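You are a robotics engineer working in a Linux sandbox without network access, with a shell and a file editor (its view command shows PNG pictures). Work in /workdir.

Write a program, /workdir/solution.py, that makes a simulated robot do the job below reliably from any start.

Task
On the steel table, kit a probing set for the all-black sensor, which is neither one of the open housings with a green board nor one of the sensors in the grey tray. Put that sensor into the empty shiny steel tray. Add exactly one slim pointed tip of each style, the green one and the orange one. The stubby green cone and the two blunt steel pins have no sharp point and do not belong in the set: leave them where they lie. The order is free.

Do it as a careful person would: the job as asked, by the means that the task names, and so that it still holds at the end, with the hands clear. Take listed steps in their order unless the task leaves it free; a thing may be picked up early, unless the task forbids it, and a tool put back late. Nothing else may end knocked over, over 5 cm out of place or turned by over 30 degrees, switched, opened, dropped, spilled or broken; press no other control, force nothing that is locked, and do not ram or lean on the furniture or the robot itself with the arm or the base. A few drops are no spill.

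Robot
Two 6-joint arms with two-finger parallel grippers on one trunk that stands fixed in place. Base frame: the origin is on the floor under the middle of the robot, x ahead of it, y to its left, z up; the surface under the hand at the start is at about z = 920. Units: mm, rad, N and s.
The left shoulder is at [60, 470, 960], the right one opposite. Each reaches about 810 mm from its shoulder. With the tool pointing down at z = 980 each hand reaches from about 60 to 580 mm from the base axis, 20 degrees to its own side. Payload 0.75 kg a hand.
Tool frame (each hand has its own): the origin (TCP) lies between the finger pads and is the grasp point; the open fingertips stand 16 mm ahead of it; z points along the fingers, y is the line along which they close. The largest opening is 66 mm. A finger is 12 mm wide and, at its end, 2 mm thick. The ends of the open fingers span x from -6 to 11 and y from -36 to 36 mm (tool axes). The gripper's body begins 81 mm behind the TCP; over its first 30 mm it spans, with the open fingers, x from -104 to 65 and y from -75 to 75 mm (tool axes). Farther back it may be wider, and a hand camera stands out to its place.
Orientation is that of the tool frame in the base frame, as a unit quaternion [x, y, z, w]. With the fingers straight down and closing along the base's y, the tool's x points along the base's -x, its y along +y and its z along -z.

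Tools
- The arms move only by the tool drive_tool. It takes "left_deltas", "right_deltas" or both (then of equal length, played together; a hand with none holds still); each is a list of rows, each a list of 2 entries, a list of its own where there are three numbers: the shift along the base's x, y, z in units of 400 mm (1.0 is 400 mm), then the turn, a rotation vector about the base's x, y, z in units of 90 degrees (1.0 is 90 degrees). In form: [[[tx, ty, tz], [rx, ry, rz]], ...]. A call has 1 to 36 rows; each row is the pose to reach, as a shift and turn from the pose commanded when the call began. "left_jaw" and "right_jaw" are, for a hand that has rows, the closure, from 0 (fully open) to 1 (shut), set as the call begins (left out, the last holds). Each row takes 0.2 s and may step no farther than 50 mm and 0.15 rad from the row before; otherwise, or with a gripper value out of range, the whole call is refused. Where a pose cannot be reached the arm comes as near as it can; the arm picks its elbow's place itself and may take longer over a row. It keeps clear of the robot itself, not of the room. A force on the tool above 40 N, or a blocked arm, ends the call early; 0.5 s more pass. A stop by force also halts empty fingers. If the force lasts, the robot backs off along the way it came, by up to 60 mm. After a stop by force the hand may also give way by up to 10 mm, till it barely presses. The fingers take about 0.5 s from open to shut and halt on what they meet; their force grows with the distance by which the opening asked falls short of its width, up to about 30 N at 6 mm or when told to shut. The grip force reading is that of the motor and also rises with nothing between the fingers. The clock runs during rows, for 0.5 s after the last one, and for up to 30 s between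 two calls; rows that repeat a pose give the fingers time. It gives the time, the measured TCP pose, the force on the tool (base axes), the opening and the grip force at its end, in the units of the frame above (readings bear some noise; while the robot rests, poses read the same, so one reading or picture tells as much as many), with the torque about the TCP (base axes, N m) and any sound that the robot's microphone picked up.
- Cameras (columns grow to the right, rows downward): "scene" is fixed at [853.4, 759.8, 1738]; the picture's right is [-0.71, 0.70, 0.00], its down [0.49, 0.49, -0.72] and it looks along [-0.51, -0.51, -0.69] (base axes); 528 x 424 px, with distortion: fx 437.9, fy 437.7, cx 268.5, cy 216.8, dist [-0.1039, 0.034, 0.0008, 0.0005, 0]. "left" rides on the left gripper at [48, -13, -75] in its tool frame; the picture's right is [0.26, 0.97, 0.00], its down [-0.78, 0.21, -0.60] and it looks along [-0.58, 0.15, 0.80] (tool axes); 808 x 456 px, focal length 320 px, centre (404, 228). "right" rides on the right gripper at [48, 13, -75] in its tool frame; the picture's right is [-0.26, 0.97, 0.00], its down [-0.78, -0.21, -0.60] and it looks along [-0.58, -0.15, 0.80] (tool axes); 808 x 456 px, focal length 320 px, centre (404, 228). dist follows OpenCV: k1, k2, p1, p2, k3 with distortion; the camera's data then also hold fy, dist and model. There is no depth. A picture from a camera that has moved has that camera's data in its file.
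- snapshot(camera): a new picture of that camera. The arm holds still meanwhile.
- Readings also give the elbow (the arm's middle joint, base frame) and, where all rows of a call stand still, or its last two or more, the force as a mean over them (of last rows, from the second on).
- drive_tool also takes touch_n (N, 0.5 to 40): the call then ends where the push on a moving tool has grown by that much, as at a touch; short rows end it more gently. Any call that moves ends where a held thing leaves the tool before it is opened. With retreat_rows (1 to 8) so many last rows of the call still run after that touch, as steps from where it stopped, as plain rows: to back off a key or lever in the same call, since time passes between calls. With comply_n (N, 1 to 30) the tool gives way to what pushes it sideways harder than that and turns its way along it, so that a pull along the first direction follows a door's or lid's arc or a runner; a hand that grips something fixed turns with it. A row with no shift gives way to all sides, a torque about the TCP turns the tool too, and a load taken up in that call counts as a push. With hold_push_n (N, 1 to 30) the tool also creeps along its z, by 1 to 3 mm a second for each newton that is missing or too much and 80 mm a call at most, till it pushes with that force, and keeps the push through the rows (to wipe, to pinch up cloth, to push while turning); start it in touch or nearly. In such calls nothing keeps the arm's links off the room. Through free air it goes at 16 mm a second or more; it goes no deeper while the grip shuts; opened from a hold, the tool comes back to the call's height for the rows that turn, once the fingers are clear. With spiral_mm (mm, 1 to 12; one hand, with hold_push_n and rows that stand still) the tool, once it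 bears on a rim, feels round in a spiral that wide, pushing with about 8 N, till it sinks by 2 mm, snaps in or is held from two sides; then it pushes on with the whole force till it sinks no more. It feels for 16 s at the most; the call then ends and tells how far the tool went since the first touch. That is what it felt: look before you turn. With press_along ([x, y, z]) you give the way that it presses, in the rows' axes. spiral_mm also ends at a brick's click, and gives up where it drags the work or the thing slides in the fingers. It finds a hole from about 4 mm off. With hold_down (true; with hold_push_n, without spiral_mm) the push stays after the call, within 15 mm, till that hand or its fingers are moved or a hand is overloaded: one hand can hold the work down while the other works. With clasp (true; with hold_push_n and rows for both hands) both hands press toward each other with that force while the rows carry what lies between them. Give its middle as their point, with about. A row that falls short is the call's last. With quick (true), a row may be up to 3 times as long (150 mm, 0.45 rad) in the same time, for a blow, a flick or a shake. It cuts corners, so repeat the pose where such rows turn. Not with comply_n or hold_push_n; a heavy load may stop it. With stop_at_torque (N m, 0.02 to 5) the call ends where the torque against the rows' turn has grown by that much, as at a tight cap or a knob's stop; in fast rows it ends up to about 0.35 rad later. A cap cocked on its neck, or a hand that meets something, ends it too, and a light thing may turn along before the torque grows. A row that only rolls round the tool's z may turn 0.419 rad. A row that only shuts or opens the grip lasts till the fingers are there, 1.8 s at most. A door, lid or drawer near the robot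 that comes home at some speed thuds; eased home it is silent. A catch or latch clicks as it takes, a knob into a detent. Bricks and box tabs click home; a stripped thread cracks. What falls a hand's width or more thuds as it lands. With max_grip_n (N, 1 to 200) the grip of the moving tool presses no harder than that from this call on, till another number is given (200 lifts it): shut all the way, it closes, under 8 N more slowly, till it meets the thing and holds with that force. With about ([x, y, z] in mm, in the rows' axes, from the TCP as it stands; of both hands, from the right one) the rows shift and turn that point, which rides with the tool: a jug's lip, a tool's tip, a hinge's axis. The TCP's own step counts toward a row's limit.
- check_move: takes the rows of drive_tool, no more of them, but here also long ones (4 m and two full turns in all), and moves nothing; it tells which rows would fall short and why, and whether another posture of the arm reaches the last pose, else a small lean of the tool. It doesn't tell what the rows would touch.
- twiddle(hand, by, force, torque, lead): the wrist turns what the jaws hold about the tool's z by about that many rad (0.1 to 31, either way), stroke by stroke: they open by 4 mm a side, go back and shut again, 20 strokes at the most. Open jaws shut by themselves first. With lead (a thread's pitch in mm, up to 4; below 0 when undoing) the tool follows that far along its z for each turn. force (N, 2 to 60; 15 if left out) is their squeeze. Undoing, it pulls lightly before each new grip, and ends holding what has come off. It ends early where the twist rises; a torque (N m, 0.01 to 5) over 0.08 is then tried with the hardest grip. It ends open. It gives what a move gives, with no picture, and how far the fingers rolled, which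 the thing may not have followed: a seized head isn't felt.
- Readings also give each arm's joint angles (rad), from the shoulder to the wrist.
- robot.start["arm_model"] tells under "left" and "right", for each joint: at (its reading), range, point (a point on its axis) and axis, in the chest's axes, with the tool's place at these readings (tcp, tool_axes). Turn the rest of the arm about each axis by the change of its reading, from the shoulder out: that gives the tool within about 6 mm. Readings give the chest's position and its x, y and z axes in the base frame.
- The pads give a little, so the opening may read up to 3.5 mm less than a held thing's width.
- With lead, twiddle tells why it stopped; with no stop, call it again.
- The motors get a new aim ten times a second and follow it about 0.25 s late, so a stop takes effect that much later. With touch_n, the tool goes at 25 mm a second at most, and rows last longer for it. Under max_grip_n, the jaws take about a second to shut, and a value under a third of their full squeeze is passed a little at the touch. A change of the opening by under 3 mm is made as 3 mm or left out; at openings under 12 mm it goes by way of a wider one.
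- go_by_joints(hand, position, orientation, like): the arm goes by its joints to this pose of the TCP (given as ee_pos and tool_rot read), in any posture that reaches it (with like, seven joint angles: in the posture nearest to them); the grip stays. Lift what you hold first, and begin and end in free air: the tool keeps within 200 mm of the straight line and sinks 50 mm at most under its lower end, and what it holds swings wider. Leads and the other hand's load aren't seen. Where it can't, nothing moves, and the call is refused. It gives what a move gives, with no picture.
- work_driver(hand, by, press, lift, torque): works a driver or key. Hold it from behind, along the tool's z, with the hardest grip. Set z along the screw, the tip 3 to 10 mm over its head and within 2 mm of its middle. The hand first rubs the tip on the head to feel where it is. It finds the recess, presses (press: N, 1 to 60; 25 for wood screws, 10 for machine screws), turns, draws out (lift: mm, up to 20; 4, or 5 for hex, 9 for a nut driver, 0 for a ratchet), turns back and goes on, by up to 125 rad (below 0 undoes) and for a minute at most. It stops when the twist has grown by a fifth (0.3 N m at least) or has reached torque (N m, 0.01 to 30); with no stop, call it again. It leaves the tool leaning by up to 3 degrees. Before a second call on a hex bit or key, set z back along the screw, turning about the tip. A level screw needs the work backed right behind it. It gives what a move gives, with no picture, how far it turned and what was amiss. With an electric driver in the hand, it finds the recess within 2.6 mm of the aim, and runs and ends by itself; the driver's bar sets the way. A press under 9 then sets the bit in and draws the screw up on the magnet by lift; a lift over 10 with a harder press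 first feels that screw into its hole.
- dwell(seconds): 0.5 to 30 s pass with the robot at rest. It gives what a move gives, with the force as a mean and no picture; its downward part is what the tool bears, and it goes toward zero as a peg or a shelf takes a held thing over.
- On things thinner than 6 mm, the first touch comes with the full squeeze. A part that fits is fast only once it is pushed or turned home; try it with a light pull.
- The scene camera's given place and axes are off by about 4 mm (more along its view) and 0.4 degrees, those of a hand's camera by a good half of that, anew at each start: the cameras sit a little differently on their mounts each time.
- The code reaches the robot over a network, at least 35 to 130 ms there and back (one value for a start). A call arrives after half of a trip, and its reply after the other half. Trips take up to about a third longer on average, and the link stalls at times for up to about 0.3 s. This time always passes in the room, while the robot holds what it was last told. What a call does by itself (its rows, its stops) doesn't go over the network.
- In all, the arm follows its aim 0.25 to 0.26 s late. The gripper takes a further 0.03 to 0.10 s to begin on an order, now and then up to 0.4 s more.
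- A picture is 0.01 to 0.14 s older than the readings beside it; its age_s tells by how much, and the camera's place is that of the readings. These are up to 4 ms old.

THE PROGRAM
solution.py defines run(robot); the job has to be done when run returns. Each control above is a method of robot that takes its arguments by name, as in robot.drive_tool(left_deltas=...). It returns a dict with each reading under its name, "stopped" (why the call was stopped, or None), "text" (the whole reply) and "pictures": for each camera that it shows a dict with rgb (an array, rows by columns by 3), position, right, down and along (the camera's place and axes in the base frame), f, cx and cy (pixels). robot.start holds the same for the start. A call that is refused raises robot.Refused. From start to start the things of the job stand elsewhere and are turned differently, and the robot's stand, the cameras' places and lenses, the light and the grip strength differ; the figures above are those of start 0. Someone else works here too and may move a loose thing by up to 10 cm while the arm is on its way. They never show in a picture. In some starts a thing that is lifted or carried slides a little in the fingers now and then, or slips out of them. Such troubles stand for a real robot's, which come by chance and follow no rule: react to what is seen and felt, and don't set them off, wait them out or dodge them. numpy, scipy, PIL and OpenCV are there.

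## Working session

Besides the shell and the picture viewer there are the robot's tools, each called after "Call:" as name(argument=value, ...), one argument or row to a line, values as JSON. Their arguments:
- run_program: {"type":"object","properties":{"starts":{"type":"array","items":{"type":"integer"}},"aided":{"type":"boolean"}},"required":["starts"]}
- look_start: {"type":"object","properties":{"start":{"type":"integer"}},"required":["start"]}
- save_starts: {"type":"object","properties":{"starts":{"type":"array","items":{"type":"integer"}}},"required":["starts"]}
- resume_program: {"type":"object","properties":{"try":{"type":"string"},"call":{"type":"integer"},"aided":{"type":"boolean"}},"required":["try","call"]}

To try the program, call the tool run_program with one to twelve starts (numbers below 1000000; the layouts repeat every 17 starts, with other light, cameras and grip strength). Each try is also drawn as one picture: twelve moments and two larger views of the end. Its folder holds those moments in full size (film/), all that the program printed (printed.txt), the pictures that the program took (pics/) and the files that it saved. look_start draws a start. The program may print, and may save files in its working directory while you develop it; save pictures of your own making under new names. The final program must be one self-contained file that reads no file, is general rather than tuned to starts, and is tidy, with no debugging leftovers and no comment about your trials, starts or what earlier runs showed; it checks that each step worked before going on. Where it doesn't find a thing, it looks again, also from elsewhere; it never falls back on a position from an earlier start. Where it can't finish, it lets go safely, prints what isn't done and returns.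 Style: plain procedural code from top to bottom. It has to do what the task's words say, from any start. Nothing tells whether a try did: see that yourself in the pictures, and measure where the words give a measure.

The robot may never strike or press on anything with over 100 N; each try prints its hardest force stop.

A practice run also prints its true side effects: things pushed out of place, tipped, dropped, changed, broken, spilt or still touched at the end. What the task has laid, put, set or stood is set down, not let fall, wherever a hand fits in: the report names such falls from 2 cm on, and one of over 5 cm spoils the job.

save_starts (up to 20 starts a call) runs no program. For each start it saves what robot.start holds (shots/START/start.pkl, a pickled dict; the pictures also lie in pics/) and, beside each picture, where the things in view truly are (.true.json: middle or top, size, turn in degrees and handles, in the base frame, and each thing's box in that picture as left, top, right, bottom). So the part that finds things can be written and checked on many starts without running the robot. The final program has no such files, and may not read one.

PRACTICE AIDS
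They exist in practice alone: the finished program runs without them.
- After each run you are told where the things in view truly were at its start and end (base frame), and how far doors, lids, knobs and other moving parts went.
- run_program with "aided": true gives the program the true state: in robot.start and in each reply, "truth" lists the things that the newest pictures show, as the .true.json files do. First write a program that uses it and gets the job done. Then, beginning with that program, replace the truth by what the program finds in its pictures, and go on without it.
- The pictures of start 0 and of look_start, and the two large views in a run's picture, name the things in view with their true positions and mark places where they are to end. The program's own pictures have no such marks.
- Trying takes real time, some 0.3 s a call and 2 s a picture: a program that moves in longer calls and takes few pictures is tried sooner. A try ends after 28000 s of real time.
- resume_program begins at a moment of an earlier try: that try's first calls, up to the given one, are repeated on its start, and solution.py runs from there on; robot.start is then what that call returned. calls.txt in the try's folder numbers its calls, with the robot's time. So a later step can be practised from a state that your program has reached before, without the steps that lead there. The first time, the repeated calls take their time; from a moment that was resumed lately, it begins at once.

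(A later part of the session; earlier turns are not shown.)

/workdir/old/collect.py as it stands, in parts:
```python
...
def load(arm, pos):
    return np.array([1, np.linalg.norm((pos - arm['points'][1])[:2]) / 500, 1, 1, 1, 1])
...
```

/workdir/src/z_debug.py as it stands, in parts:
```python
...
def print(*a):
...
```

```bash
cd /workdir && sed -n '/=== kit sensor 1/,$p' runs/013_start33/log.txt | cut -c1-190; cat runs/013_start33/printed.txt | tail -5; grep -n "" runs/013_start33/calls.txt | sed -n 55,75p | cut -c1-220
```

```text
=== kit sensor 1
     force [-17.1, -21.9, -13.7] at [ 379.  -67. 1068.] gap 65.8
   move r 4 [ 395.  -73. 1070.] miss [-0.7 -0.6 -1.6] [-0.1  0.1 -0.4] stretch 581.0 gap 65.8
   move r 16 [ 330. -470. 1110.] miss [-1.8  2.  -3.6] [0.2 0.5 0. ] stretch 434.0 gap 65.8
   move l 15 [ 306.   85. 1080.] miss [ 1.1 -2.2  0.2] [-0.   0.3 -0.2] stretch 505.0 gap 66.0
  look 18 t=91 left tray: [379.6  -3.  916.3] yaw 98 tilt 4.6 score 0.69 share 0.67 moved [-0.5 -8.9 -3.7]
      twist [0.2 4.6 0.8] shift [12.7  7.5  9.3]
     force [-21.6, 7.9, -12.1] at [ 561.  298. 1079.] gap 66.0
   move l 14 [ 576.  303. 1090.] miss [-2.5  2.7 -1.9] [ 0.3  0.7 -0.2] stretch 560.0 gap 66.0
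  look 19 t=95 left sensor: [659.  298.4 921.1] yaw -125 tilt 1.2 score 0.72 share 1.00 moved [5.6 9.3 1.1]
      twist [-0.9  4.2  0.7] shift [12.7  7.5  7.5]
  grasp [658. 296. 987.] lean 33.0 cost 0.0 [ 0  0 59] 2
   move l 10 [ 596.  318. 1035.] miss [-2.2  1.6  1.9] [ 0.2  0.2 -0.2] stretch 484.0 gap 66.0
  look 20 t=100 left sensor: [665.1 285.9 918.3] yaw -127 tilt 1.4 score 0.64 share 0.93 moved [ 5.  -9.3 -1.7]
      twist [0.2 3.5 0.8] shift [12.7  7.5  9. ]
   move l 9 [665. 289. 987.] miss [-2.   2.  -1.4] [ 0.3  0.2 -0. ] stretch 534.0 gap 42.9
  look 21 t=103 left sensor: [663.8 287.1 925.3] yaw -127 tilt 1.3 score 0.60 share 0.50 moved [-2.8 -1.2  5.3]
      twist [1.  4.6 0.8] shift [12.7  7.5  3.7]
  off at grasp [-2.8 -2.8 -6.1] True
     force [24.4, -6.1, 2.3] at [647. 282. 986.] gap 42.9
   move l 3 [661. 289. 987.] miss [-1.4  1.1  2. ] [ 0.1 -0.1 -0.1] stretch 528.0 gap 42.9
  look 22 t=104 left sensor: [661.7 288.3 919.8] yaw -127 tilt 0.2 score 0.59 share 0.52 moved [-1.   0.4 -0.2]
      twist [1.1 4.4 0.8] shift [12.7  7.5  3.9]
  off at grasp [ 0.6 -0.4  2.3] True
     force [23.9, -6.8, 1.9] at [647. 282. 986.] gap 16.9
  gripped sensor 16.9 [ 3.4 -0.3 10.5]
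STOP left stopped in row 6 (left hand): the held thing left the tool; the commanded pose is now the measured one | sensor [643.9, 283.2, 1057.5] [-8.4, 2.6, -4.1]
SLIPPED sensor [ 657.  291. 1061.]
  let go 0.0 [ 657.  291. 1061.]
     force [-24.0, 6.7, -11.1] at [ 645.  282. 1096.] gap 29.9
   move l 5 [ 657.  291. 1106.] miss [ 0.8 -1.  -6.1] [ 0.1  0.8 -0.1] stretch 576.0 gap 29.9
     force [-22.7, 7.0, -11.5] at [ 645.  283. 1096.] gap 66.0
     force [24.8, -8.6, 8.9] at [ 569.  297. 1084.] gap 66.0
   move l 6 [ 582.  304. 1090.] miss [-0.7  0.7 -2.5] [-0.1 -0.2  0. ] stretch 567.0 gap 66.0
  look 23 t=117 left sensor: [647.2 305.9 918.7] yaw -131 tilt 2.8 score 0.75 share 1.00 moved [-12.3  15.8  -1.3]
      twist [-1.3  3.   0.7] shift [12.7  7.5  3.5]
=== kit sensor 2
   move l 14 [ 306.   85. 1080.] miss [-0.6  0.9 -0.1] [0.3 0.2 0.3] stretch 501.0 gap 66.0
  look 24 t=133 left tray: [383.1   1.1 921.4] yaw 99 tilt 1.6 score 0.67 share 0.68 moved [ 3.  -4.7  1.4]
      twist [0.2 3.5 1.3] shift [10.3  7.4  5. ]
     force [-22.4, 5.9, -11.3] at [ 561.  304. 1086.] gap 66.0
   move l 14 [ 574.  312. 1090.] miss [-2.5 -0.6  0.6] [ 0.2  0.3 -0.2] stretch 564.0 gap 66.0
  look 25 t=136 left sensor: [648.2 303.9 919.7] yaw -131 tilt 1.1 score 0.72 share 1.00 moved [-3.2  5.  -0.3]
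      twist [-0.9  3.3  1.2] shift [10.3  7.4  4.9]
  grasp [647. 301. 987.] lean 33.0 cost 0.0 [ 0  0 59] 2
   move l 10 [ 585.  324. 1035.] miss [ 1.5 -0.7  2.7] [-0.2 -0.7  0.1] stretch 479.0 gap 66.0
  look 26 t=155 left sensor: [651.4 293.  921. ] yaw -134 tilt 0.2 score 0.62 share 0.92 moved [ 2.6 -7.6  1. ]
      twist [-1.1  3.2  1.2] shift [10.3  7.4  3.7]
   move l 8 [650. 293. 987.] miss [-0.9  0.8 -1.5] [ 0.   0.2 -0. ] stretch 526.0 gap 42.9
  look 27 t=167 left sensor: [645.8 293.  924.4] yaw -129 tilt 0.7 score 0.60 share 0.49 moved [-5.8  0.4  4.4]
      twist [-1.3  3.8  1.2] shift [10.3  7.4 -0.8]
  off at grasp [ 1.  -3.  -7.6] True
   move l 4 [643. 293. 987.] miss [ 1.2 -0.8  0.7] [-0.2 -0.4 -0.1] stretch 519.0 gap 42.9
  look 28 t=169 left sensor: [646.5 292.5 919.9] yaw -130 tilt 0.6 score 0.59 share 0.52 moved [ 1.4 -0.3 -0.1]
      twist [-1.1  3.2  1.2] shift [10.3  7.4 -0.7]
  off at grasp [0.1 1.  1. ] True
  gripped sensor 17.2 [3.1 1.2 9. ]
STOP left stopped in row 6 (left hand): the held thing left the tool; the commanded pose is now the measured one | sensor [632.0, 284.1, 1060.6] [4.6, -3.1, 2.3]
SLIPPED sensor [ 642.  291. 1060.]
  let go 0.0 [ 642.  291. 1060.]
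     force [-24.0, 7.9, -12.3] at [ 631.  284. 1100.] gap 29.9
   move l 5 [ 642.  291. 1105.] miss [-0.6 -0.2 -5.3] [ 0.1  0.6 -0. ] stretch 571.0 gap 29.9
     force [-22.0, 8.0, -11.2] at [ 631.  284. 1100.] gap 66.0
   move l 6 [ 567.  305. 1090.] miss [ 1.1 -0.9 -1. ] [ 0.4  0.1 -0.1] stretch 566.0 gap 66.0
  look 29 t=181 left sensor: [634.7 296.4 915.3] yaw -122 tilt 1.3 score 0.74 share 1.00 moved [-9.6  6.  -4.7]
      twist [-2.1  2.5  1.2] shift [10.3  7.4  2.9]
=== kit sensor 3
   move l 14 [ 306.   85. 1080.] miss [ 1.5 -0.4 -0.4] [-0.5 -0.1  0.2] stretch 506.0 gap 66.0
  look 30 t=198 left tray: [382.5  -0.2 922.7] yaw 99 tilt 2.3 score 0.70 share 0.67 moved [ 2.4 -6.1  2.7]
      twist [0.1 3.3 1.2] shift [10.3  7.4  4.4]
     force [-22.8, 7.9, -12.7] at [ 559.  298. 1085.] gap 66.0
   move l 14 [ 567.  306. 1090.] miss [ 1.7 -0.2 -0.5] [-0.3  0.  -0. ] stretch 569.0 gap 66.0
  look 31 t=201 left sensor: [634.9 300.  918.8] yaw -122 tilt 1.1 score 0.74 share 1.00 moved [-2.2  6.5 -1.2]
      twist [-1.   3.1  1.2] shift [10.3  7.4  5.3]
  grasp [634. 298. 987.] lean 33.0 cost 0.0 [ 0  0 59] 2
   move l 11 [ 572.  320. 1035.] miss [ 0.8 -0.2  2.4] [-0.6 -0.4  0.1] stretch 470.0 gap 66.0
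  look 32 t=213 left sensor: [637.9 289.3 920.9] yaw -126 tilt 0.6 score 0.63 share 0.90 moved [ 2.3 -7.6  0.9]
      twist [-0.9  2.5  1.2] shift [10.3  7.4  3.8]
   move l 8 [637. 290. 987.] miss [-0.1  0.5 -0.8] [-0.   0.   0.2] stretch 517.0 gap 42.9
  look 33 t=226 left sensor: [632.6 290.  923.6] yaw -121 tilt 0.3 score 0.59 share 0.49 moved [-6.4  0.5  3.6]
      twist [-1.   2.8  1.2] shift [10.3  7.4  0.2]
  off at grasp [ 2.7 -3.  -7. ] True
   move l 4 [630. 290. 987.] miss [ 1.4  0.2 -0. ] [ 0.  -0.2 -0.3] stretch 511.0 gap 42.9
  look 34 t=228 left sensor: [632.8 290.1 921.1] yaw -121 tilt 0.3 score 0.60 share 0.52 moved [0.5 0.3 1.1]
      twist [-1.4  2.8  1.2] shift [10.3  7.4 -0.9]
  off at grasp [-0.1 -0.6 -1.3] True
  gripped sensor 17.2 [2.8 0.  6.8]
   move l 7 [ 631.  290. 1068.] miss [-0.3 -0.6  0.5] [ 0.2 -0.3  0.1] stretch 547.0 gap 17.2
   move l 15 [ 292.  121. 1068.] miss [0.2 1.4 1.6] [-0.4  0.3 -0.2] stretch 391.0 gap 17.2
  look 35 t=235 left tray: [377.4   2.5 924.9] yaw 99 tilt 0.7 score 0.68 share 0.29 moved [-2.7 -3.4  4.9]
      twist [-0.7  2.9  1. ] shift [13.5  9.4 -4.4]
  place [36. 18. 70.] lean 34.0 cost 0.1
   move l 9 [ 357.   39. 1066.] miss [-2.5  0.2  0.3] [-0.3 -0.1  0.1] stretch 502.0 gap 17.2
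  look 36 t=238 left tray: [381.3   6.4 919.7] yaw 97 tilt 0.7 score 0.79 share 0.26 moved [ 1.2  0.6 -0.3]
      twist [-0.5  2.2  2.6] shift [ 9.8  7.3 -4.2]
   move l 9 [357.  39. 987.] miss [-0.1 -1.8  2.7] [-0.5 -0.5 -0.2] stretch 463.0 gap 17.2
   move l 3 [357.  39. 983.] miss [ 0.1 -2.2  5.7] [-0.8 -0.4 -0.3] stretch 461.0 gap 17.2
  set down at [ 0.1 -2.2 -1.3] 7 17.2
  let go 17.2 [357.  36. 989.]
   move l 5 [ 358.   38. 1034.] miss [1.1 0.5 0.9] [-0.1 -0.2  0.1] stretch 484.0 gap 30.2
     force [-13.7, 19.0, -13.6] at [ 316.   62. 1095.] gap 66.0
   move l 11 [ 326.   69. 1090.] miss [0.4 0.6 0.8] [ 0.2 -0.3  0.3] stretch 567.0 gap 66.0
  look 37 t=250 left sensor: [363.   36.  916.8] yaw -139 tilt 1.8 score 0.77 share 1.00 moved [ 4.5  1.4 -7.2]
      twist [-1.9  3.2  2.6] shift [9.8 7.3 2.7]
=== check
   move l 3 [ 327.   66. 1090.] miss [ 1.  -0.5  2. ] [-0.5 -0.4 -0. ] stretch 568.0 gap 66.0
  look 38 t=265 left sensor: [359.8  31.3 924.5] yaw -139 tilt 0.7 score 0.76 share 1.00 moved [-0.2 -0.2  0.5]
      twist [-2.4  3.7  2.6] shift [9.8 7.3 2.2]
   move l 16 [ 330.  470. 1110.] miss [ 0.1  0.4 -0.6] [-0.1  0.5  0.1] stretch 426.0 gap 66.0
     force [-16.0, -20.7, -12.1] at [ 383.  -64. 1042.] gap 65.8
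   move r 16 [ 396.  -71. 1045.] miss [ 2.5  1.1 -2.3] [-0.6  0.3  0.2] stretch 570.0 gap 65.8
  look 39 t=286 right orange tip: [417.3 -53.5 934. ] yaw 90 tilt 0.3 score 0.98 share 1.00 moved [-1.2 -1.6  2. ]
      twist [-0.3 -0.9  1.3] shift [15.6 -6.2 -1.5]
     force [14.2, 19.3, 4.8] at [ 335.  -51. 1041.] gap 65.8
   move r 4 [ 348.  -58. 1045.] miss [ 2.3  1.3 -5.3] [-0.4  0.6  0.1] stretch 569.0 gap 65.8
  look 40 t=288 right green tip: [366.3 -43.7 931.6] yaw 28 tilt 0.1 score 1.00 share 1.00 moved [ 3.4  1.2 -0.4]
      twist [-0.3 -0.9  1.3] shift [15.6 -6.2 -1.1]
   move r 4 [ 351.  -57. 1070.] miss [-0.4  0.   2.6] [ 0.  -0.  -0.1] stretch 579.0 gap 65.8
   move r 16 [ 330. -470. 1110.] miss [ 1.1  1.6 -9.4] [0.2 1.  0. ] stretch 435.0 gap 65.8
END [1, 1, 3] looks 40 clock 293.5 force 31 cpu 102 [[-47.0, 21.0], [-65.0, -27.0], [27.0, 18.0]]
The sensor and both tips lie in the tray.
STOP left stopped in row 6 (left hand): the held thing left the tool; the commanded pose is now the measured one 106.0
SLIPPED sensor [ 657.  291. 1061.]
STOP left stopped in row 6 (left hand): the held thing left the tool; the commanded pose is now the measured one 170.4
SLIPPED sensor [ 642.  291. 1060.]
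END [1, 1, 3] looks 40 clock 293.5 force 31 cpu 102 [[-47.0, 21.0], [-65.0, -27.0], [27.0, 18.0]]
55:55 102.7 s drive_tool
56:56 102.7 s snapshot
57:57 104.3 s drive_tool
58:58 104.3 s snapshot
59:59 106.0 s drive_tool
60:60 108.2 s drive_tool
61:61 109.8 s dwell
62:62 111.3 s drive_tool
63:63 113.1 s drive_tool
64:64 114.7 s drive_tool
65:65 116.7 s drive_tool
66:66 116.7 s snapshot
67:67 132.7 s drive_tool
68:68 132.8 s snapshot
69:69 136.5 s drive_tool
70:70 136.5 s snapshot
71:71 153.0 s drive_tool
72:72 154.6 s drive_tool
73:73 154.6 s snapshot
74:74 166.9 s drive_tool
75:75 166.9 s snapshot
```

View /workdir/runs/013_start33/film.png

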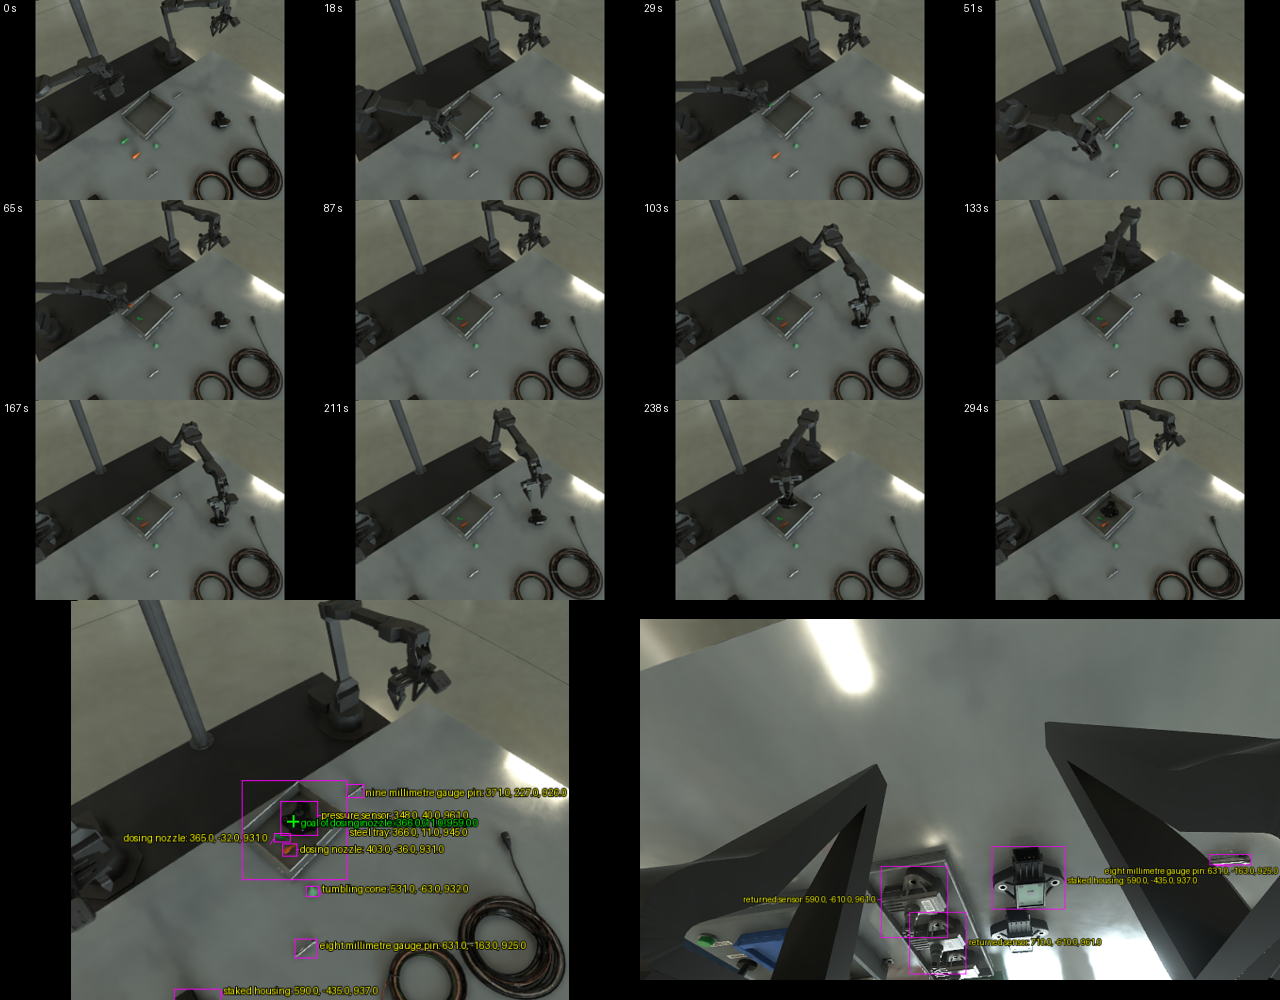

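```bash
cd /workdir && grep -n "PORT\|PAD\|SENSOR_LEAN" old/v11/*.py | head -20; for r in 010 011 012 013; do echo == $r; for d in runs/${r}_start*; do f=$d/log.txt; [ -f $f ] || f=$d/printed.txt; grep -A2 "gripped sensor" $f | grep -v force | cut -c1-75 | paste -sd' ' | sed "s/^/$(basename $d) /" | cut -c1-230; done; done
```

```text
old/v11/a_head.py:21:PAD = np.array([3.0, 0.0, 8.0])             # where the fingers hold a thing, in the tool frame
old/v11/d_plan.py:9:SENSOR_LEAN = 0.58                          # lets the arm reach the sensor and the tray alike
old/v11/d_plan.py:77:                pos = point - rot @ PAD
old/v11/d_plan.py:78:                cost = ((lean - SENSOR_LEAN * upright) / 0.25) ** 2 + (closing[2] / 0.08) ** 2 + (np.sin(skew) / 0.18) ** 2
== 010
010_start0   gripped sensor 16.6 [7.3 0.  5.9]    move l 5 [ 661.  293. 1037.] miss [ 0.9  2.7 -2.9] [0.5 0.5 0.2] stretch    move l 5 [ 662.  296. 1075.] miss [ 0.9  1.6 -1.9] [0.1 0.3 0.1] stretch --   gripped sensor 17.3 [ 3.6 
010_start10   gripped sensor 17.1 [3.5 0.  3.6]    move l 5 [ 641.  177. 1033.] miss [-0.1  1.9 -1.6] [0.5 0.2 0.2] stretch    move l 4 [ 641.  179. 1066.] miss [-2.5 -0.1  6. ] [-0.3 -0.3 -0.1] stre
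010_start12   gripped sensor 17.3 [3.  0.  7.4]    move l 5 [ 543.  257. 1036.] miss [-3.1  1.5  0.7] [ 0.2  0.6 -0.1] stre    move l 4 [ 540.  258. 1072.] miss [-1.8  1.5 -0.5] [ 0.1 -0.   0.1] stre
010_start13   gripped sensor 17.1 [ 7.6 -0.   3.7]    move l 5 [ 609.  195. 1035.] miss [-1.4 -0.2  4.3] [-0.  0. -0.] stretch    move l 4 [ 608.  195. 1073.] miss [-0.6  0.6 -1.3] [ 0.1  0.1 -0.1] stre
010_start14   gripped sensor 17.0 [ 7.9 -0.   7. ]    move l 5 [ 620.  174. 1038.] miss [ 1.8  1.5 -5.1] [ 0.3 -0.3  0.4] stre    move l 5 [ 622.  176. 1075.] miss [0.4 1.2 0.6] [ 0.1 -0.1  0.4] stretch
010_start15   gripped sensor 17.9 [ 1.2 -0.   6.5]    move l 5 [ 587.  279. 1034.] miss [-1.3 -0.1  0.3] [ 0.1 -0.  -0.3] stre    move l 4 [ 586.  279. 1071.] miss [-0.7  0.4 -0.6] [ 0.1 -0.   0.1] stre
010_start16   gripped sensor 17.1 [ 4.6 -0.   3.2]    move l 5 [ 646.  287. 1033.] miss [-0.7 -1.1  1.3] [0.4 0.1 0.1] stretch    move l 4 [ 645.  286. 1072.] miss [-0.2 -0.6 -3.8] [ 0.3  0.7 -0. ] stre
010_start5 
010_start6   gripped sensor 17.2 [3.8 0.  4.3]    move l 5 [ 670.  206. 1034.] miss [-3.   1.  -2.2] [ 0.2 -0.2 -0.3] stre    move l 4 [ 667.  207. 1068.] miss [-5.1  2.7 10.8] [ 0.3  0.1 -0.1] stre
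010_start7   gripped sensor 17.3 [8.1 0.  8.2]    move l 5 [ 400.   62. 1039.] miss [-0.6  0.6 -1.1] [-0.   0.3  0.1] stre    move l 4 [ 399.   62. 1077.] miss [-1.4 -0.2  1.5] [-0.   0.1 -0.2] stre
010_start8   gripped sensor 17.4 [ 6.2 -0.   2.9]    move l 5 [ 539.  264. 1034.] miss [-1.1  1.5 -1.4] [ 0.4  0.1 -0. ] stre    move l 4 [ 538.  265. 1072.] miss [-0.8  0.   3.1] [-0.1  0.2  0.1] stre
010_start9   gripped sensor 16.3 [6.5 0.  1.9]    move l 5 [ 616.  218. 1033.] miss [ 0.9  0.2 -1. ] [-0.2 -0.2  0.1] stre    move l 4 [ 617.  218. 1071.] miss [ 1.2  0.1 -3. ] [ 0.2  0.1 -0.1] stre
== 011
011_start0   gripped sensor 16.6 [6.3 0.  5.1]    move l 5 [ 665.  293. 1032.] miss [-0.2  0.7 -1.8] [0.2 0.  0.1] stretch    move l 4 [ 665.  294. 1069.] miss [-1.1  1.9  7.1] [ 0.2 -0.5 -0.1] stre
011_start20   gripped sensor 16.3 [ 8.6 -0.   9.2]    move l 5 [ 636.  300. 1036.] miss [ 1.3  2.8 -3.5] [0.1 0.2 0.1] stretch    move l 5 [ 637.  303. 1074.] miss [-0.5  0.7  3. ] [ 0.1 -0.  -0.1] stre
011_start21   gripped sensor 17.5 [2.4 0.  7.9]    move l 5 [ 695.  241. 1031.] miss [-1.  -0.9 -4.4] [ 0.4  0.4 -0.5] stre    move l 4 [ 694.  240. 1066.] miss [-0.1  1.2  2.3] [0.2 0.  0.2] stretch
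011_start22   gripped sensor 17.1 [ 3.8 -0.   6.6]    move l 5 [ 678.  293. 1032.] miss [-1.4  0.9 -2.6] [ 0.5  0.5 -0.1] stre    move l 4 [ 676.  293. 1067.] miss [-0.1  0.9  6. ] [-0.1 -0.3  0. ] stre
011_start23   gripped sensor 17.3 [-2.2  0.   5.1]    move l 5 [ 660.  204. 1026.] miss [ -4.8   1.9 -16.5] [0.8 2.2 0.1] stre    move l 5 [ 655.  206. 1061.] miss [-3.7  2.  -9.5] [ 0.7  1.3 -0.1] stre
011_start24   gripped sensor 17.7 [ 5.4 -0.   7.6]    move l 5 [ 467.  125. 1033.] miss [-1.6 -0.2 -0.4] [ 0.3  0.4 -0.5] stre    move l 4 [ 465.  125. 1070.] miss [-0.3  0.3  0.7] [-0.1 -0.1  0.1] stre
011_start25   gripped sensor 17.5 [ 5.2 -0.   5.4]    move l 5 [ 604.  320. 1031.] miss [-1.8  0.4 -0.3] [0.  0.5 0.1] stretch    move l 4 [ 602.  320. 1070.] miss [-1.5 -0.2  0.1] [0.2 0.5 0. ] stretch
011_start26   gripped sensor 16.7 [5.7 0.  3.7]    move l 5 [ 610.  209. 1030.] miss [-0.3 -1.1 -0.8] [-0. -0. -0.] stretch    move l 4 [ 610.  208. 1068.] miss [ 0.  -0.3 -4.3] [ 0.2  0.4 -0.3] stre
011_start27   gripped sensor 15.9 [2.5 0.  7.1]    move l 5 [ 651.  157. 1031.] miss [ 1.6  1.1 -3.3] [0.7 0.2 0.1] stretch    move l 4 [ 653.  158. 1065.] miss [-1.3 -0.7 -5.2] [0.2 0.9 0. ] stretch
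011_start28   gripped sensor 17.9 [ 3.3 -0.   7.6]    move l 5 [ 677.  290. 1032.] miss [-2.8  0.7 -9.8] [0.3 0.9 0. ] stretch    move l 5 [ 674.  291. 1066.] miss [-4.   2.7  5.7] [ 0.  -0.1  0.1] stre
011_start30   gripped sensor 16.5 [7.8 0.  6.4]    move l 5 [ 613.  192. 1034.] miss [-2.3  1.9  3. ] [ 0.3  0.1 -0.1] stre    move l 4 [ 611.  194. 1071.] miss [-1.2  0.   0.4] [-0.   0.1 -0.1] stre
011_start5   gripped sensor 17.4 [5.8 0.  6.3]    move l 5 [ 676.  270. 1033.] miss [-1.  -1.2 -2.6] [ 0.2  0.2 -0.2] stre    move l 4 [ 675.  269. 1068.] miss [0.3 0.9 6.2] [-0.2 -0.6  0.4] stretch
== 012
012_start1000   gripped sensor 17.1 [ 3.6 -0.4  8.5]    move l 7 [ 682.  122. 1080.] miss [-0.7  0.4 -1.6] [ 0.2  0.3 -0.1] stre --   gripped sensor 27.3 [ 1.9 -1.6  6.3]    move r 6 [ 373.   20. 1038.] miss [ 1.4 -1.2 -1.1] [-0.4
012_start1001   gripped sensor 17.8 [ 2.9 -0.1  6.1]    move l 6 [ 614.  210. 1064.] miss [-1.1  1.2 -3.3] [0.3 0.6 0.3] stretch --   gripped sensor 17.3 [0.1 2.1 8.5]    move l 7 [ 431.  200. 1068.] miss [-0.1  1.5 -1.6] [ 0.   0
012_start1002   gripped sensor 17.2 [2.6 0.8 9.3]    move l 6 [ 576.  334. 1066.] miss [-1.1  0.2  0.9] [0.1 0.2 0.2] stretch    move l 11 [ 422.  136. 1067.] miss [-0.1 -1.  -0.3] [ 0.4 -0.  -0.2] str --   gripped sensor 17.7 [ 3
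012_start1003   gripped sensor 17.8 [3.3 1.1 5.9]    move l 6 [ 657.  286. 1064.] miss [ 0.1  1.6 -3.2] [ 0.2  0.5 -0.1] stre --   gripped sensor 36.0 [4.6 1.4 8. ]    move l 6 [ 403.   53. 1073.] miss [ 1.7  0.  -5.2] [0.5 0.7 0.
012_start1004   gripped sensor 17.2 [ 3.6 -0.  10.5] STOP left stopped in row 7 (left hand): the held thing left the tool; the c TEST drop sensor offset 0 [398.  74. 920.] --   gripped sensor 17.2 [3.5 2.9 7.6]    move l 7 [ 601. 
012_start1005   gripped sensor 17.9 [2.1 0.8 6.4]    move l 7 [ 666.  255. 1072.] miss [-0.5  2.8 -2. ] [0.  0.2 0.4] stretch --   gripped sensor 17.3 [1.2 0.4 7.2]    move l 7 [ 507.  159. 1067.] miss [ 1.1  0.3 -1.3] [-0.1 -0.2 
012_start1006   gripped sensor 17.6 [3.6 0.4 9.1]    move l 7 [ 601.  287. 1069.] miss [-1.3  0.   0.5] [ 0.2 -0.  -0.2] stre    move l 13 [ 375.   48. 1069.] miss [0.4 1.1 0.4] [-0.2  0.2  0.4] stretc --   gripped sensor 15.2 [ 0
012_start1007   gripped sensor 17.6 [ 6.2 -1.   3.7]    move l 7 [ 701.  174. 1080.] miss [-1.5  2.   4.6] [ 0.  -0.3  0.1] stre --   gripped sensor 17.2 [6.3 0.4 8.3]    move l 7 [ 487.  203. 1071.] miss [ 0.5 -0.3  0.4] [ 0.2 -0
== 013
013_start31   gripped sensor 17.2 [3.5 0.3 6.1]    move l 7 [ 597.  167. 1067.] miss [ 1.   2.  -1.3] [-0.1 -0.2  0.5] stre    move l 14 [ 314.   -4. 1068.] miss [-1.4  0.9 -0.5] [ 0.  -0.2 -0.2] str
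013_start32   gripped sensor 17.8 [ 3.3 -1.1  8.1]    move l 7 [ 621.  219. 1070.] miss [-1.7 -2.3 -1.6] [-0.1  0.4 -0.7] stre
013_start33   gripped sensor 16.9 [ 3.4 -0.3 10.5] STOP left stopped in row 6 (left hand): the held thing left the tool; the c SLIPPED sensor [ 657.  291. 1061.] --   gripped sensor 17.2 [3.1 1.2 9. ] STOP left stopped in row 6 (l
013_start34   gripped sensor 16.8 [6.2 1.1 8.9]    move l 7 [ 669.  298. 1072.] miss [ 0.3  0.8 -1.4] [0.1 0.4 0.4] stretch
013_start35   gripped sensor 17.1 [ 2.1 -0.9  9.2]    move l 6 [ 623.  142. 1067.] miss [-0.5 -0.7 -0.6] [-0.1  0.6 -0. ] stre
013_start36   gripped sensor 17.6 [ 4.3 -1.7  7.5]    move l 6 [ 667.  261. 1067.] miss [-0.1  2.3 -2.3] [0.3 0.4 0.3] stretch
013_start37   gripped sensor 17.7 [ 5.9  0.7 10.8]    move l 7 [ 603.  287. 1073.] miss [-0.5  2.7 -1.6] [ 0.1 -0.1  0.3] stre    move l 16 [ 261.   71. 1073.] miss [-0.9  1.3  0.1] [ 0.1 -0.4  0. ] str
013_start38   gripped sensor 17.5 [ 3.2 -1.2  7.5]    move l 6 [ 674.  246. 1066.] miss [-1.8 -0.2 -3.5] [ 0.4  0.5 -0.2] stre
013_start39   gripped sensor 17.6 [3.7 1.9 6.1]    move l 7 [ 661.  271. 1066.] miss [ 0.5  0.4 -1.6] [-0.1  0.5 -0.3] stre
013_start40   gripped sensor 18.0 [ 5.4  1.  10.6]    move l 6 [ 651.  152. 1070.] miss [-0.5  1.4  2.9] [0.3 0.2 0.3] stretch
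013_start41   gripped sensor 17.7 [ 4.4 -2.2  6.9]    move l 7 [ 463.  125. 1069.] miss [-0.9  0.1  0.8] [0.2 0.2 0. ] stretch    move l 8 [ 311.   43. 1069.] miss [ 0.4 -0.1  0.9] [-0.1  0.2  0.1] stre
013_start42   gripped sensor 17.4 [3.8 1.7 4.1]    move l 7 [ 587.  310. 1068.] miss [ 0.1  0.7 -3.1] [ 0.3  0.1 -0.2] stre    move l 13 [ 301.  147. 1068.] miss [0.5 0.  0.6] [0.1 0.1 0. ] stretch 3
```

```bash
cd /workdir && python - <<'E'
import cv2,numpy as np,pickle
ims=[]
for n in (22,28,34,35):
    d=pickle.load(open(f'runs/013_start33/look{n:02d}.pkl','rb'));im=cv2.imdecode(d['png'],1)[...,::-1]
    im=(255*(im/255.)**0.5).astype(np.uint8)
    ims.append(cv2.resize(im[60:380,200:620],None,fx=1.7,fy=1.7,interpolation=cv2.INTER_CUBIC))
cv2.imwrite('z.png',np.vstack([np.hstack(ims[:2]),np.hstack(ims[2:])]))
E
```

```text
(no output)
```

View /workdir/z.png

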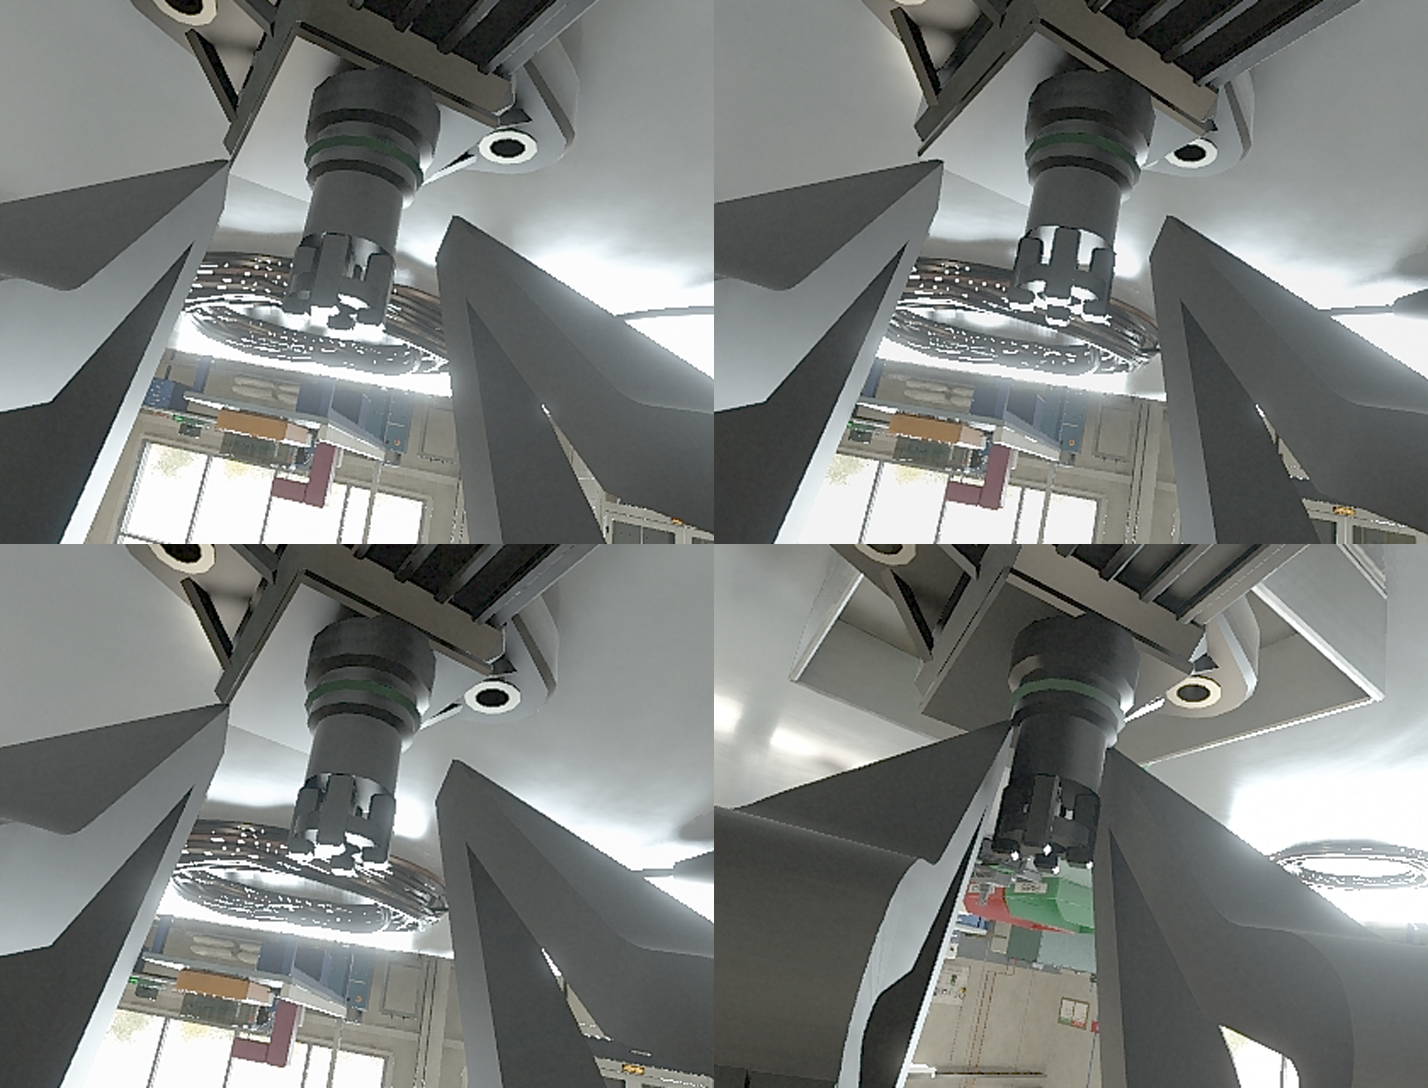

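```bash
cd /workdir && sed -n 1,12p old/v11/d_plan.py; sed -n 60,90p old/v11/d_plan.py; cat runs/013_start33/calls.txt | sed -n 58,62p; ls runs/013_start33 | head -8; ls runs/013_start33/film; grep -n "STOP\|SLIP" -B6 -A3 runs/010_start0/printed.txt | cut -c1-200 | head -40
```

```text
# ---------------------------------------------------------------- choosing grasps and places

# Where each thing is pinched, in its own frame: the middle and the axis of a round part,
# the opening with which the fingers come, and the openings at which they hold it.
TIP_GRIP = dict(point=np.zeros(3), axis=0, opening=38.0, held=(10.5, 24.0), release=26.0, stand_off=np.array([0, 0, 45.0]))
GRIPS = {'sensor': dict(point=np.array([0, 0, 59.0]), axis=2, opening=48.0, held=(8.0, 23.0), release=34.0, stand_off=np.array([-32, 0, 72.0])),
         'green tip': TIP_GRIP, 'orange tip': TIP_GRIP}
SENSOR_LEAN = 0.58                          # lets the arm reach the sensor and the tray alike
SENSOR_ROOM = 145.0                         # the length of the tray that the tips leave free for it


    return best


def plan_grasp(arm, things, name):
    """The tool's pose for pinching a thing, reached along the fingers; None if this arm has none."""
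    thing, grip = things[name], GRIPS[name]
    axis, point = thing['rot'][:, grip['axis']], grip_point(thing)
    upright = axis[2] > 0.7
    options = []
    for lean in np.arange(0.02, 0.9, 0.08):
        for heading in np.radians(np.arange(0, 360, 10 if lean > 0.05 else 360)):
            along = attitude(heading, lean)[:, 2]
            across = np.cross(axis, along)
            across /= np.linalg.norm(across) + 1e-9
            for skew in [0] if upright else np.add.outer((0, np.pi), (0, -0.15, 0.15, -0.3, 0.3)).ravel():
                closing = turn(along * skew) @ across
                rot = np.c_[np.cross(closing, along), closing, along]
                pos = point - rot @ PAD
                cost = ((lean - SENSOR_LEAN * upright) / 0.25) ** 2 + (closing[2] / 0.08) ** 2 + (np.sin(skew) / 0.18) ** 2
                options.append((cost + strain(arm, pos, rot), dict(pos=pos, rot=rot)))
    hand = faces_of(fingers(grip['opening']) + HAND_BODY)
    points = obstacles(things, name)

    def more_cost(pose):
        near = seen_from(points, pose)
        room = min(clearance(hand, near + back * grip['stand_off']) for back in (0, 0.4, 0.8, 1.2))
        return crowding(room, 14) + crowding(placed(np.vstack(HAND_BODY), pose)[:, 2].min() - TABLE, 35)
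    return cheapest(options, more_cost)


def plan_place(arm, things, name):
58 104.3 s snapshot
59 106.0 s drive_tool
60 108.2 s drive_tool
61 109.8 s dwell
62 111.3 s drive_tool
calls.txt
film
film.png
log.txt
look01.jpg
look01.pkl
look02.jpg
look02.pkl
00_0s.png
01_18s.png
02_29s.png
03_51s.png
04_65s.png
05_87s.png
06_103s.png
07_133s.png
08_167s.png
09_211s.png
10_238s.png
11_294s.png
19-  look 8 t=22 left sensor: [659.1 295.2 919.1] yaw -84 tilt 0.6 score 0.59 share 0.53 moved [-1.4  2.1 -0.9]
20-      twist [ 6.4 -1.  -6. ] shift [-1.5  5.3 -1. ]
21-  off at grasp [ 3.9  1.9 -2. ] True
22-  gripped sensor 16.6 [7.3 0.  5.9]
23-   move l 5 [ 661.  293. 1037.] miss [ 0.9  2.7 -2.9] [0.5 0.5 0.2] stretch 572.0 gap 16.6
24-   move l 5 [ 662.  296. 1075.] miss [ 0.9  1.6 -1.9] [0.1 0.3 0.1] stretch 579.0 gap 16.6
25:STOP left stopped in row 8 (left hand): the held thing left the tool; the commanded pose is now the measured one | clock: 30.5
26-left_ee_pos: [497.7, 224.6, 1079.0]
27-left_tool_rot: [0.221, 0.913, -0.119, 0.321]
28-left_wrist_force: [2.1, -0.5, 2.5]
```

```bash
cd /workdir && cat > solution.py <<'E'
import numpy as np, cv2
def run(robot):
    s=robot.start
    print(s['left_ee_pos'],s['left_finger_gap'],s['left_grasp_force'])
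    ims=[]
    for i in range(9):
        if i:
            r=robot.drive_tool(left_deltas=[[[0,0,12/400],[0,0,0]]])
            print(i,r['clock'],r['left_ee_pos'],r['left_finger_gap'],r['left_grasp_force'],r['stopped'] and r['stopped'][:70],[ (t['name'],t.get('middle')) for t in r.get('truth',[]) if 'pressure' in t['name']])
        im=robot.snapshot(camera='left')['pictures']['left']['rgb']
        ims.append((255*(im[40:380,200:620,::-1]/255.)**.5).astype(np.uint8))
    cv2.imwrite('lift.png',np.vstack([np.hstack(ims[i:i+3]) for i in (0,3,6)]))
E
```

```text
(no output)
```

Call:
resume_program(
  try="013_start33",
  call=59,
  aided=true,
)

```text
start 33: the program ran to its end; ended at 113 s after 17 calls; force stops 0; side effects: none; picture: runs/014_start33/film.png
truly, at the start (base frame, mm): pressure sensor middle [645.0, 291.0, 957.0], turned -123.0 degrees; steel tray middle [366.0, 11.0, 945.0], turned 99.0 degrees; dosing nozzle middle [510.0, -167.0, 927.0], turned 0.0 degrees; dosing nozzle middle [410.0, -167.0, 927.0], turned 0.0 degrees; tumbling cone middle [531.0, -63.0, 932.0], turned -122.0 degrees; eight millimetre gauge pin middle [631.0, -163.0, 925.0], turned 0.0 degrees; nine millimetre gauge pin middle [371.0, 227.0, 926.0], turned 0.0 degrees
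truly, at the end (base frame, mm): pressure sensor middle [630.0, 303.0, 957.0], turned -125.0 degrees; steel tray middle [366.0, 11.0, 945.0], turned 99.0 degrees; dosing nozzle middle [403.0, -36.0, 931.0], turned 0.0 degrees; dosing nozzle middle [365.0, -32.0, 931.0], turned -61.0 degrees; tumbling cone middle [531.0, -63.0, 932.0], turned -122.0 degrees; eight millimetre gauge pin middle [631.0, -163.0, 925.0], turned 0.0 degrees; nine millimetre gauge pin middle [371.0, 227.0, 926.0], turned 0.0 degrees; long harness plug middle [768.0, 433.0, 930.0], turned -125.0 degrees; harness wire middle [856.0, 374.0, 925.0]; staked housing middle [590.0, -435.0, 937.0], turned -95.0 degrees; long harness coil middle [938.0, 211.0, 934.0], turned -38.0 degrees; returned sensor middle [590.0, -610.0, 961.0], turned 1.0 degrees; short harness coil middle [863.0, -1.0, 927.0], turned -50.0 degrees
[646.5, 282.3, 985.9] 16.9 24.1
1 106.9 [644.6, 282.4, 989.8] 16.9 23.9 None [('pressure sensor', None)]
2 107.7 [645.6, 282.1, 1003.3] 18.2 0.0 None [('pressure sensor', None)]
3 108.8 [646.0, 281.4, 1007.6] 0.0 19.0 stopped in row 1 (left hand): the held thing left the tool; the comman [('pressure sensor', None)]
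4 109.7 [644.9, 281.0, 1014.9] 0.0 19.2 None [('pressure sensor', None)]
5 110.6 [645.4, 281.0, 1025.7] 0.0 19.1 None [('pressure sensor', None)]
6 111.4 [645.9, 280.9, 1040.5] 0.0 18.6 None [('pressure sensor', None)]
7 112.2 [645.7, 280.6, 1055.0] 0.0 18.9 None [('pressure sensor', None)]
8 113.1 [645.0, 280.8, 1070.0] 0.0 18.4 None [('pressure sensor', None)]
```

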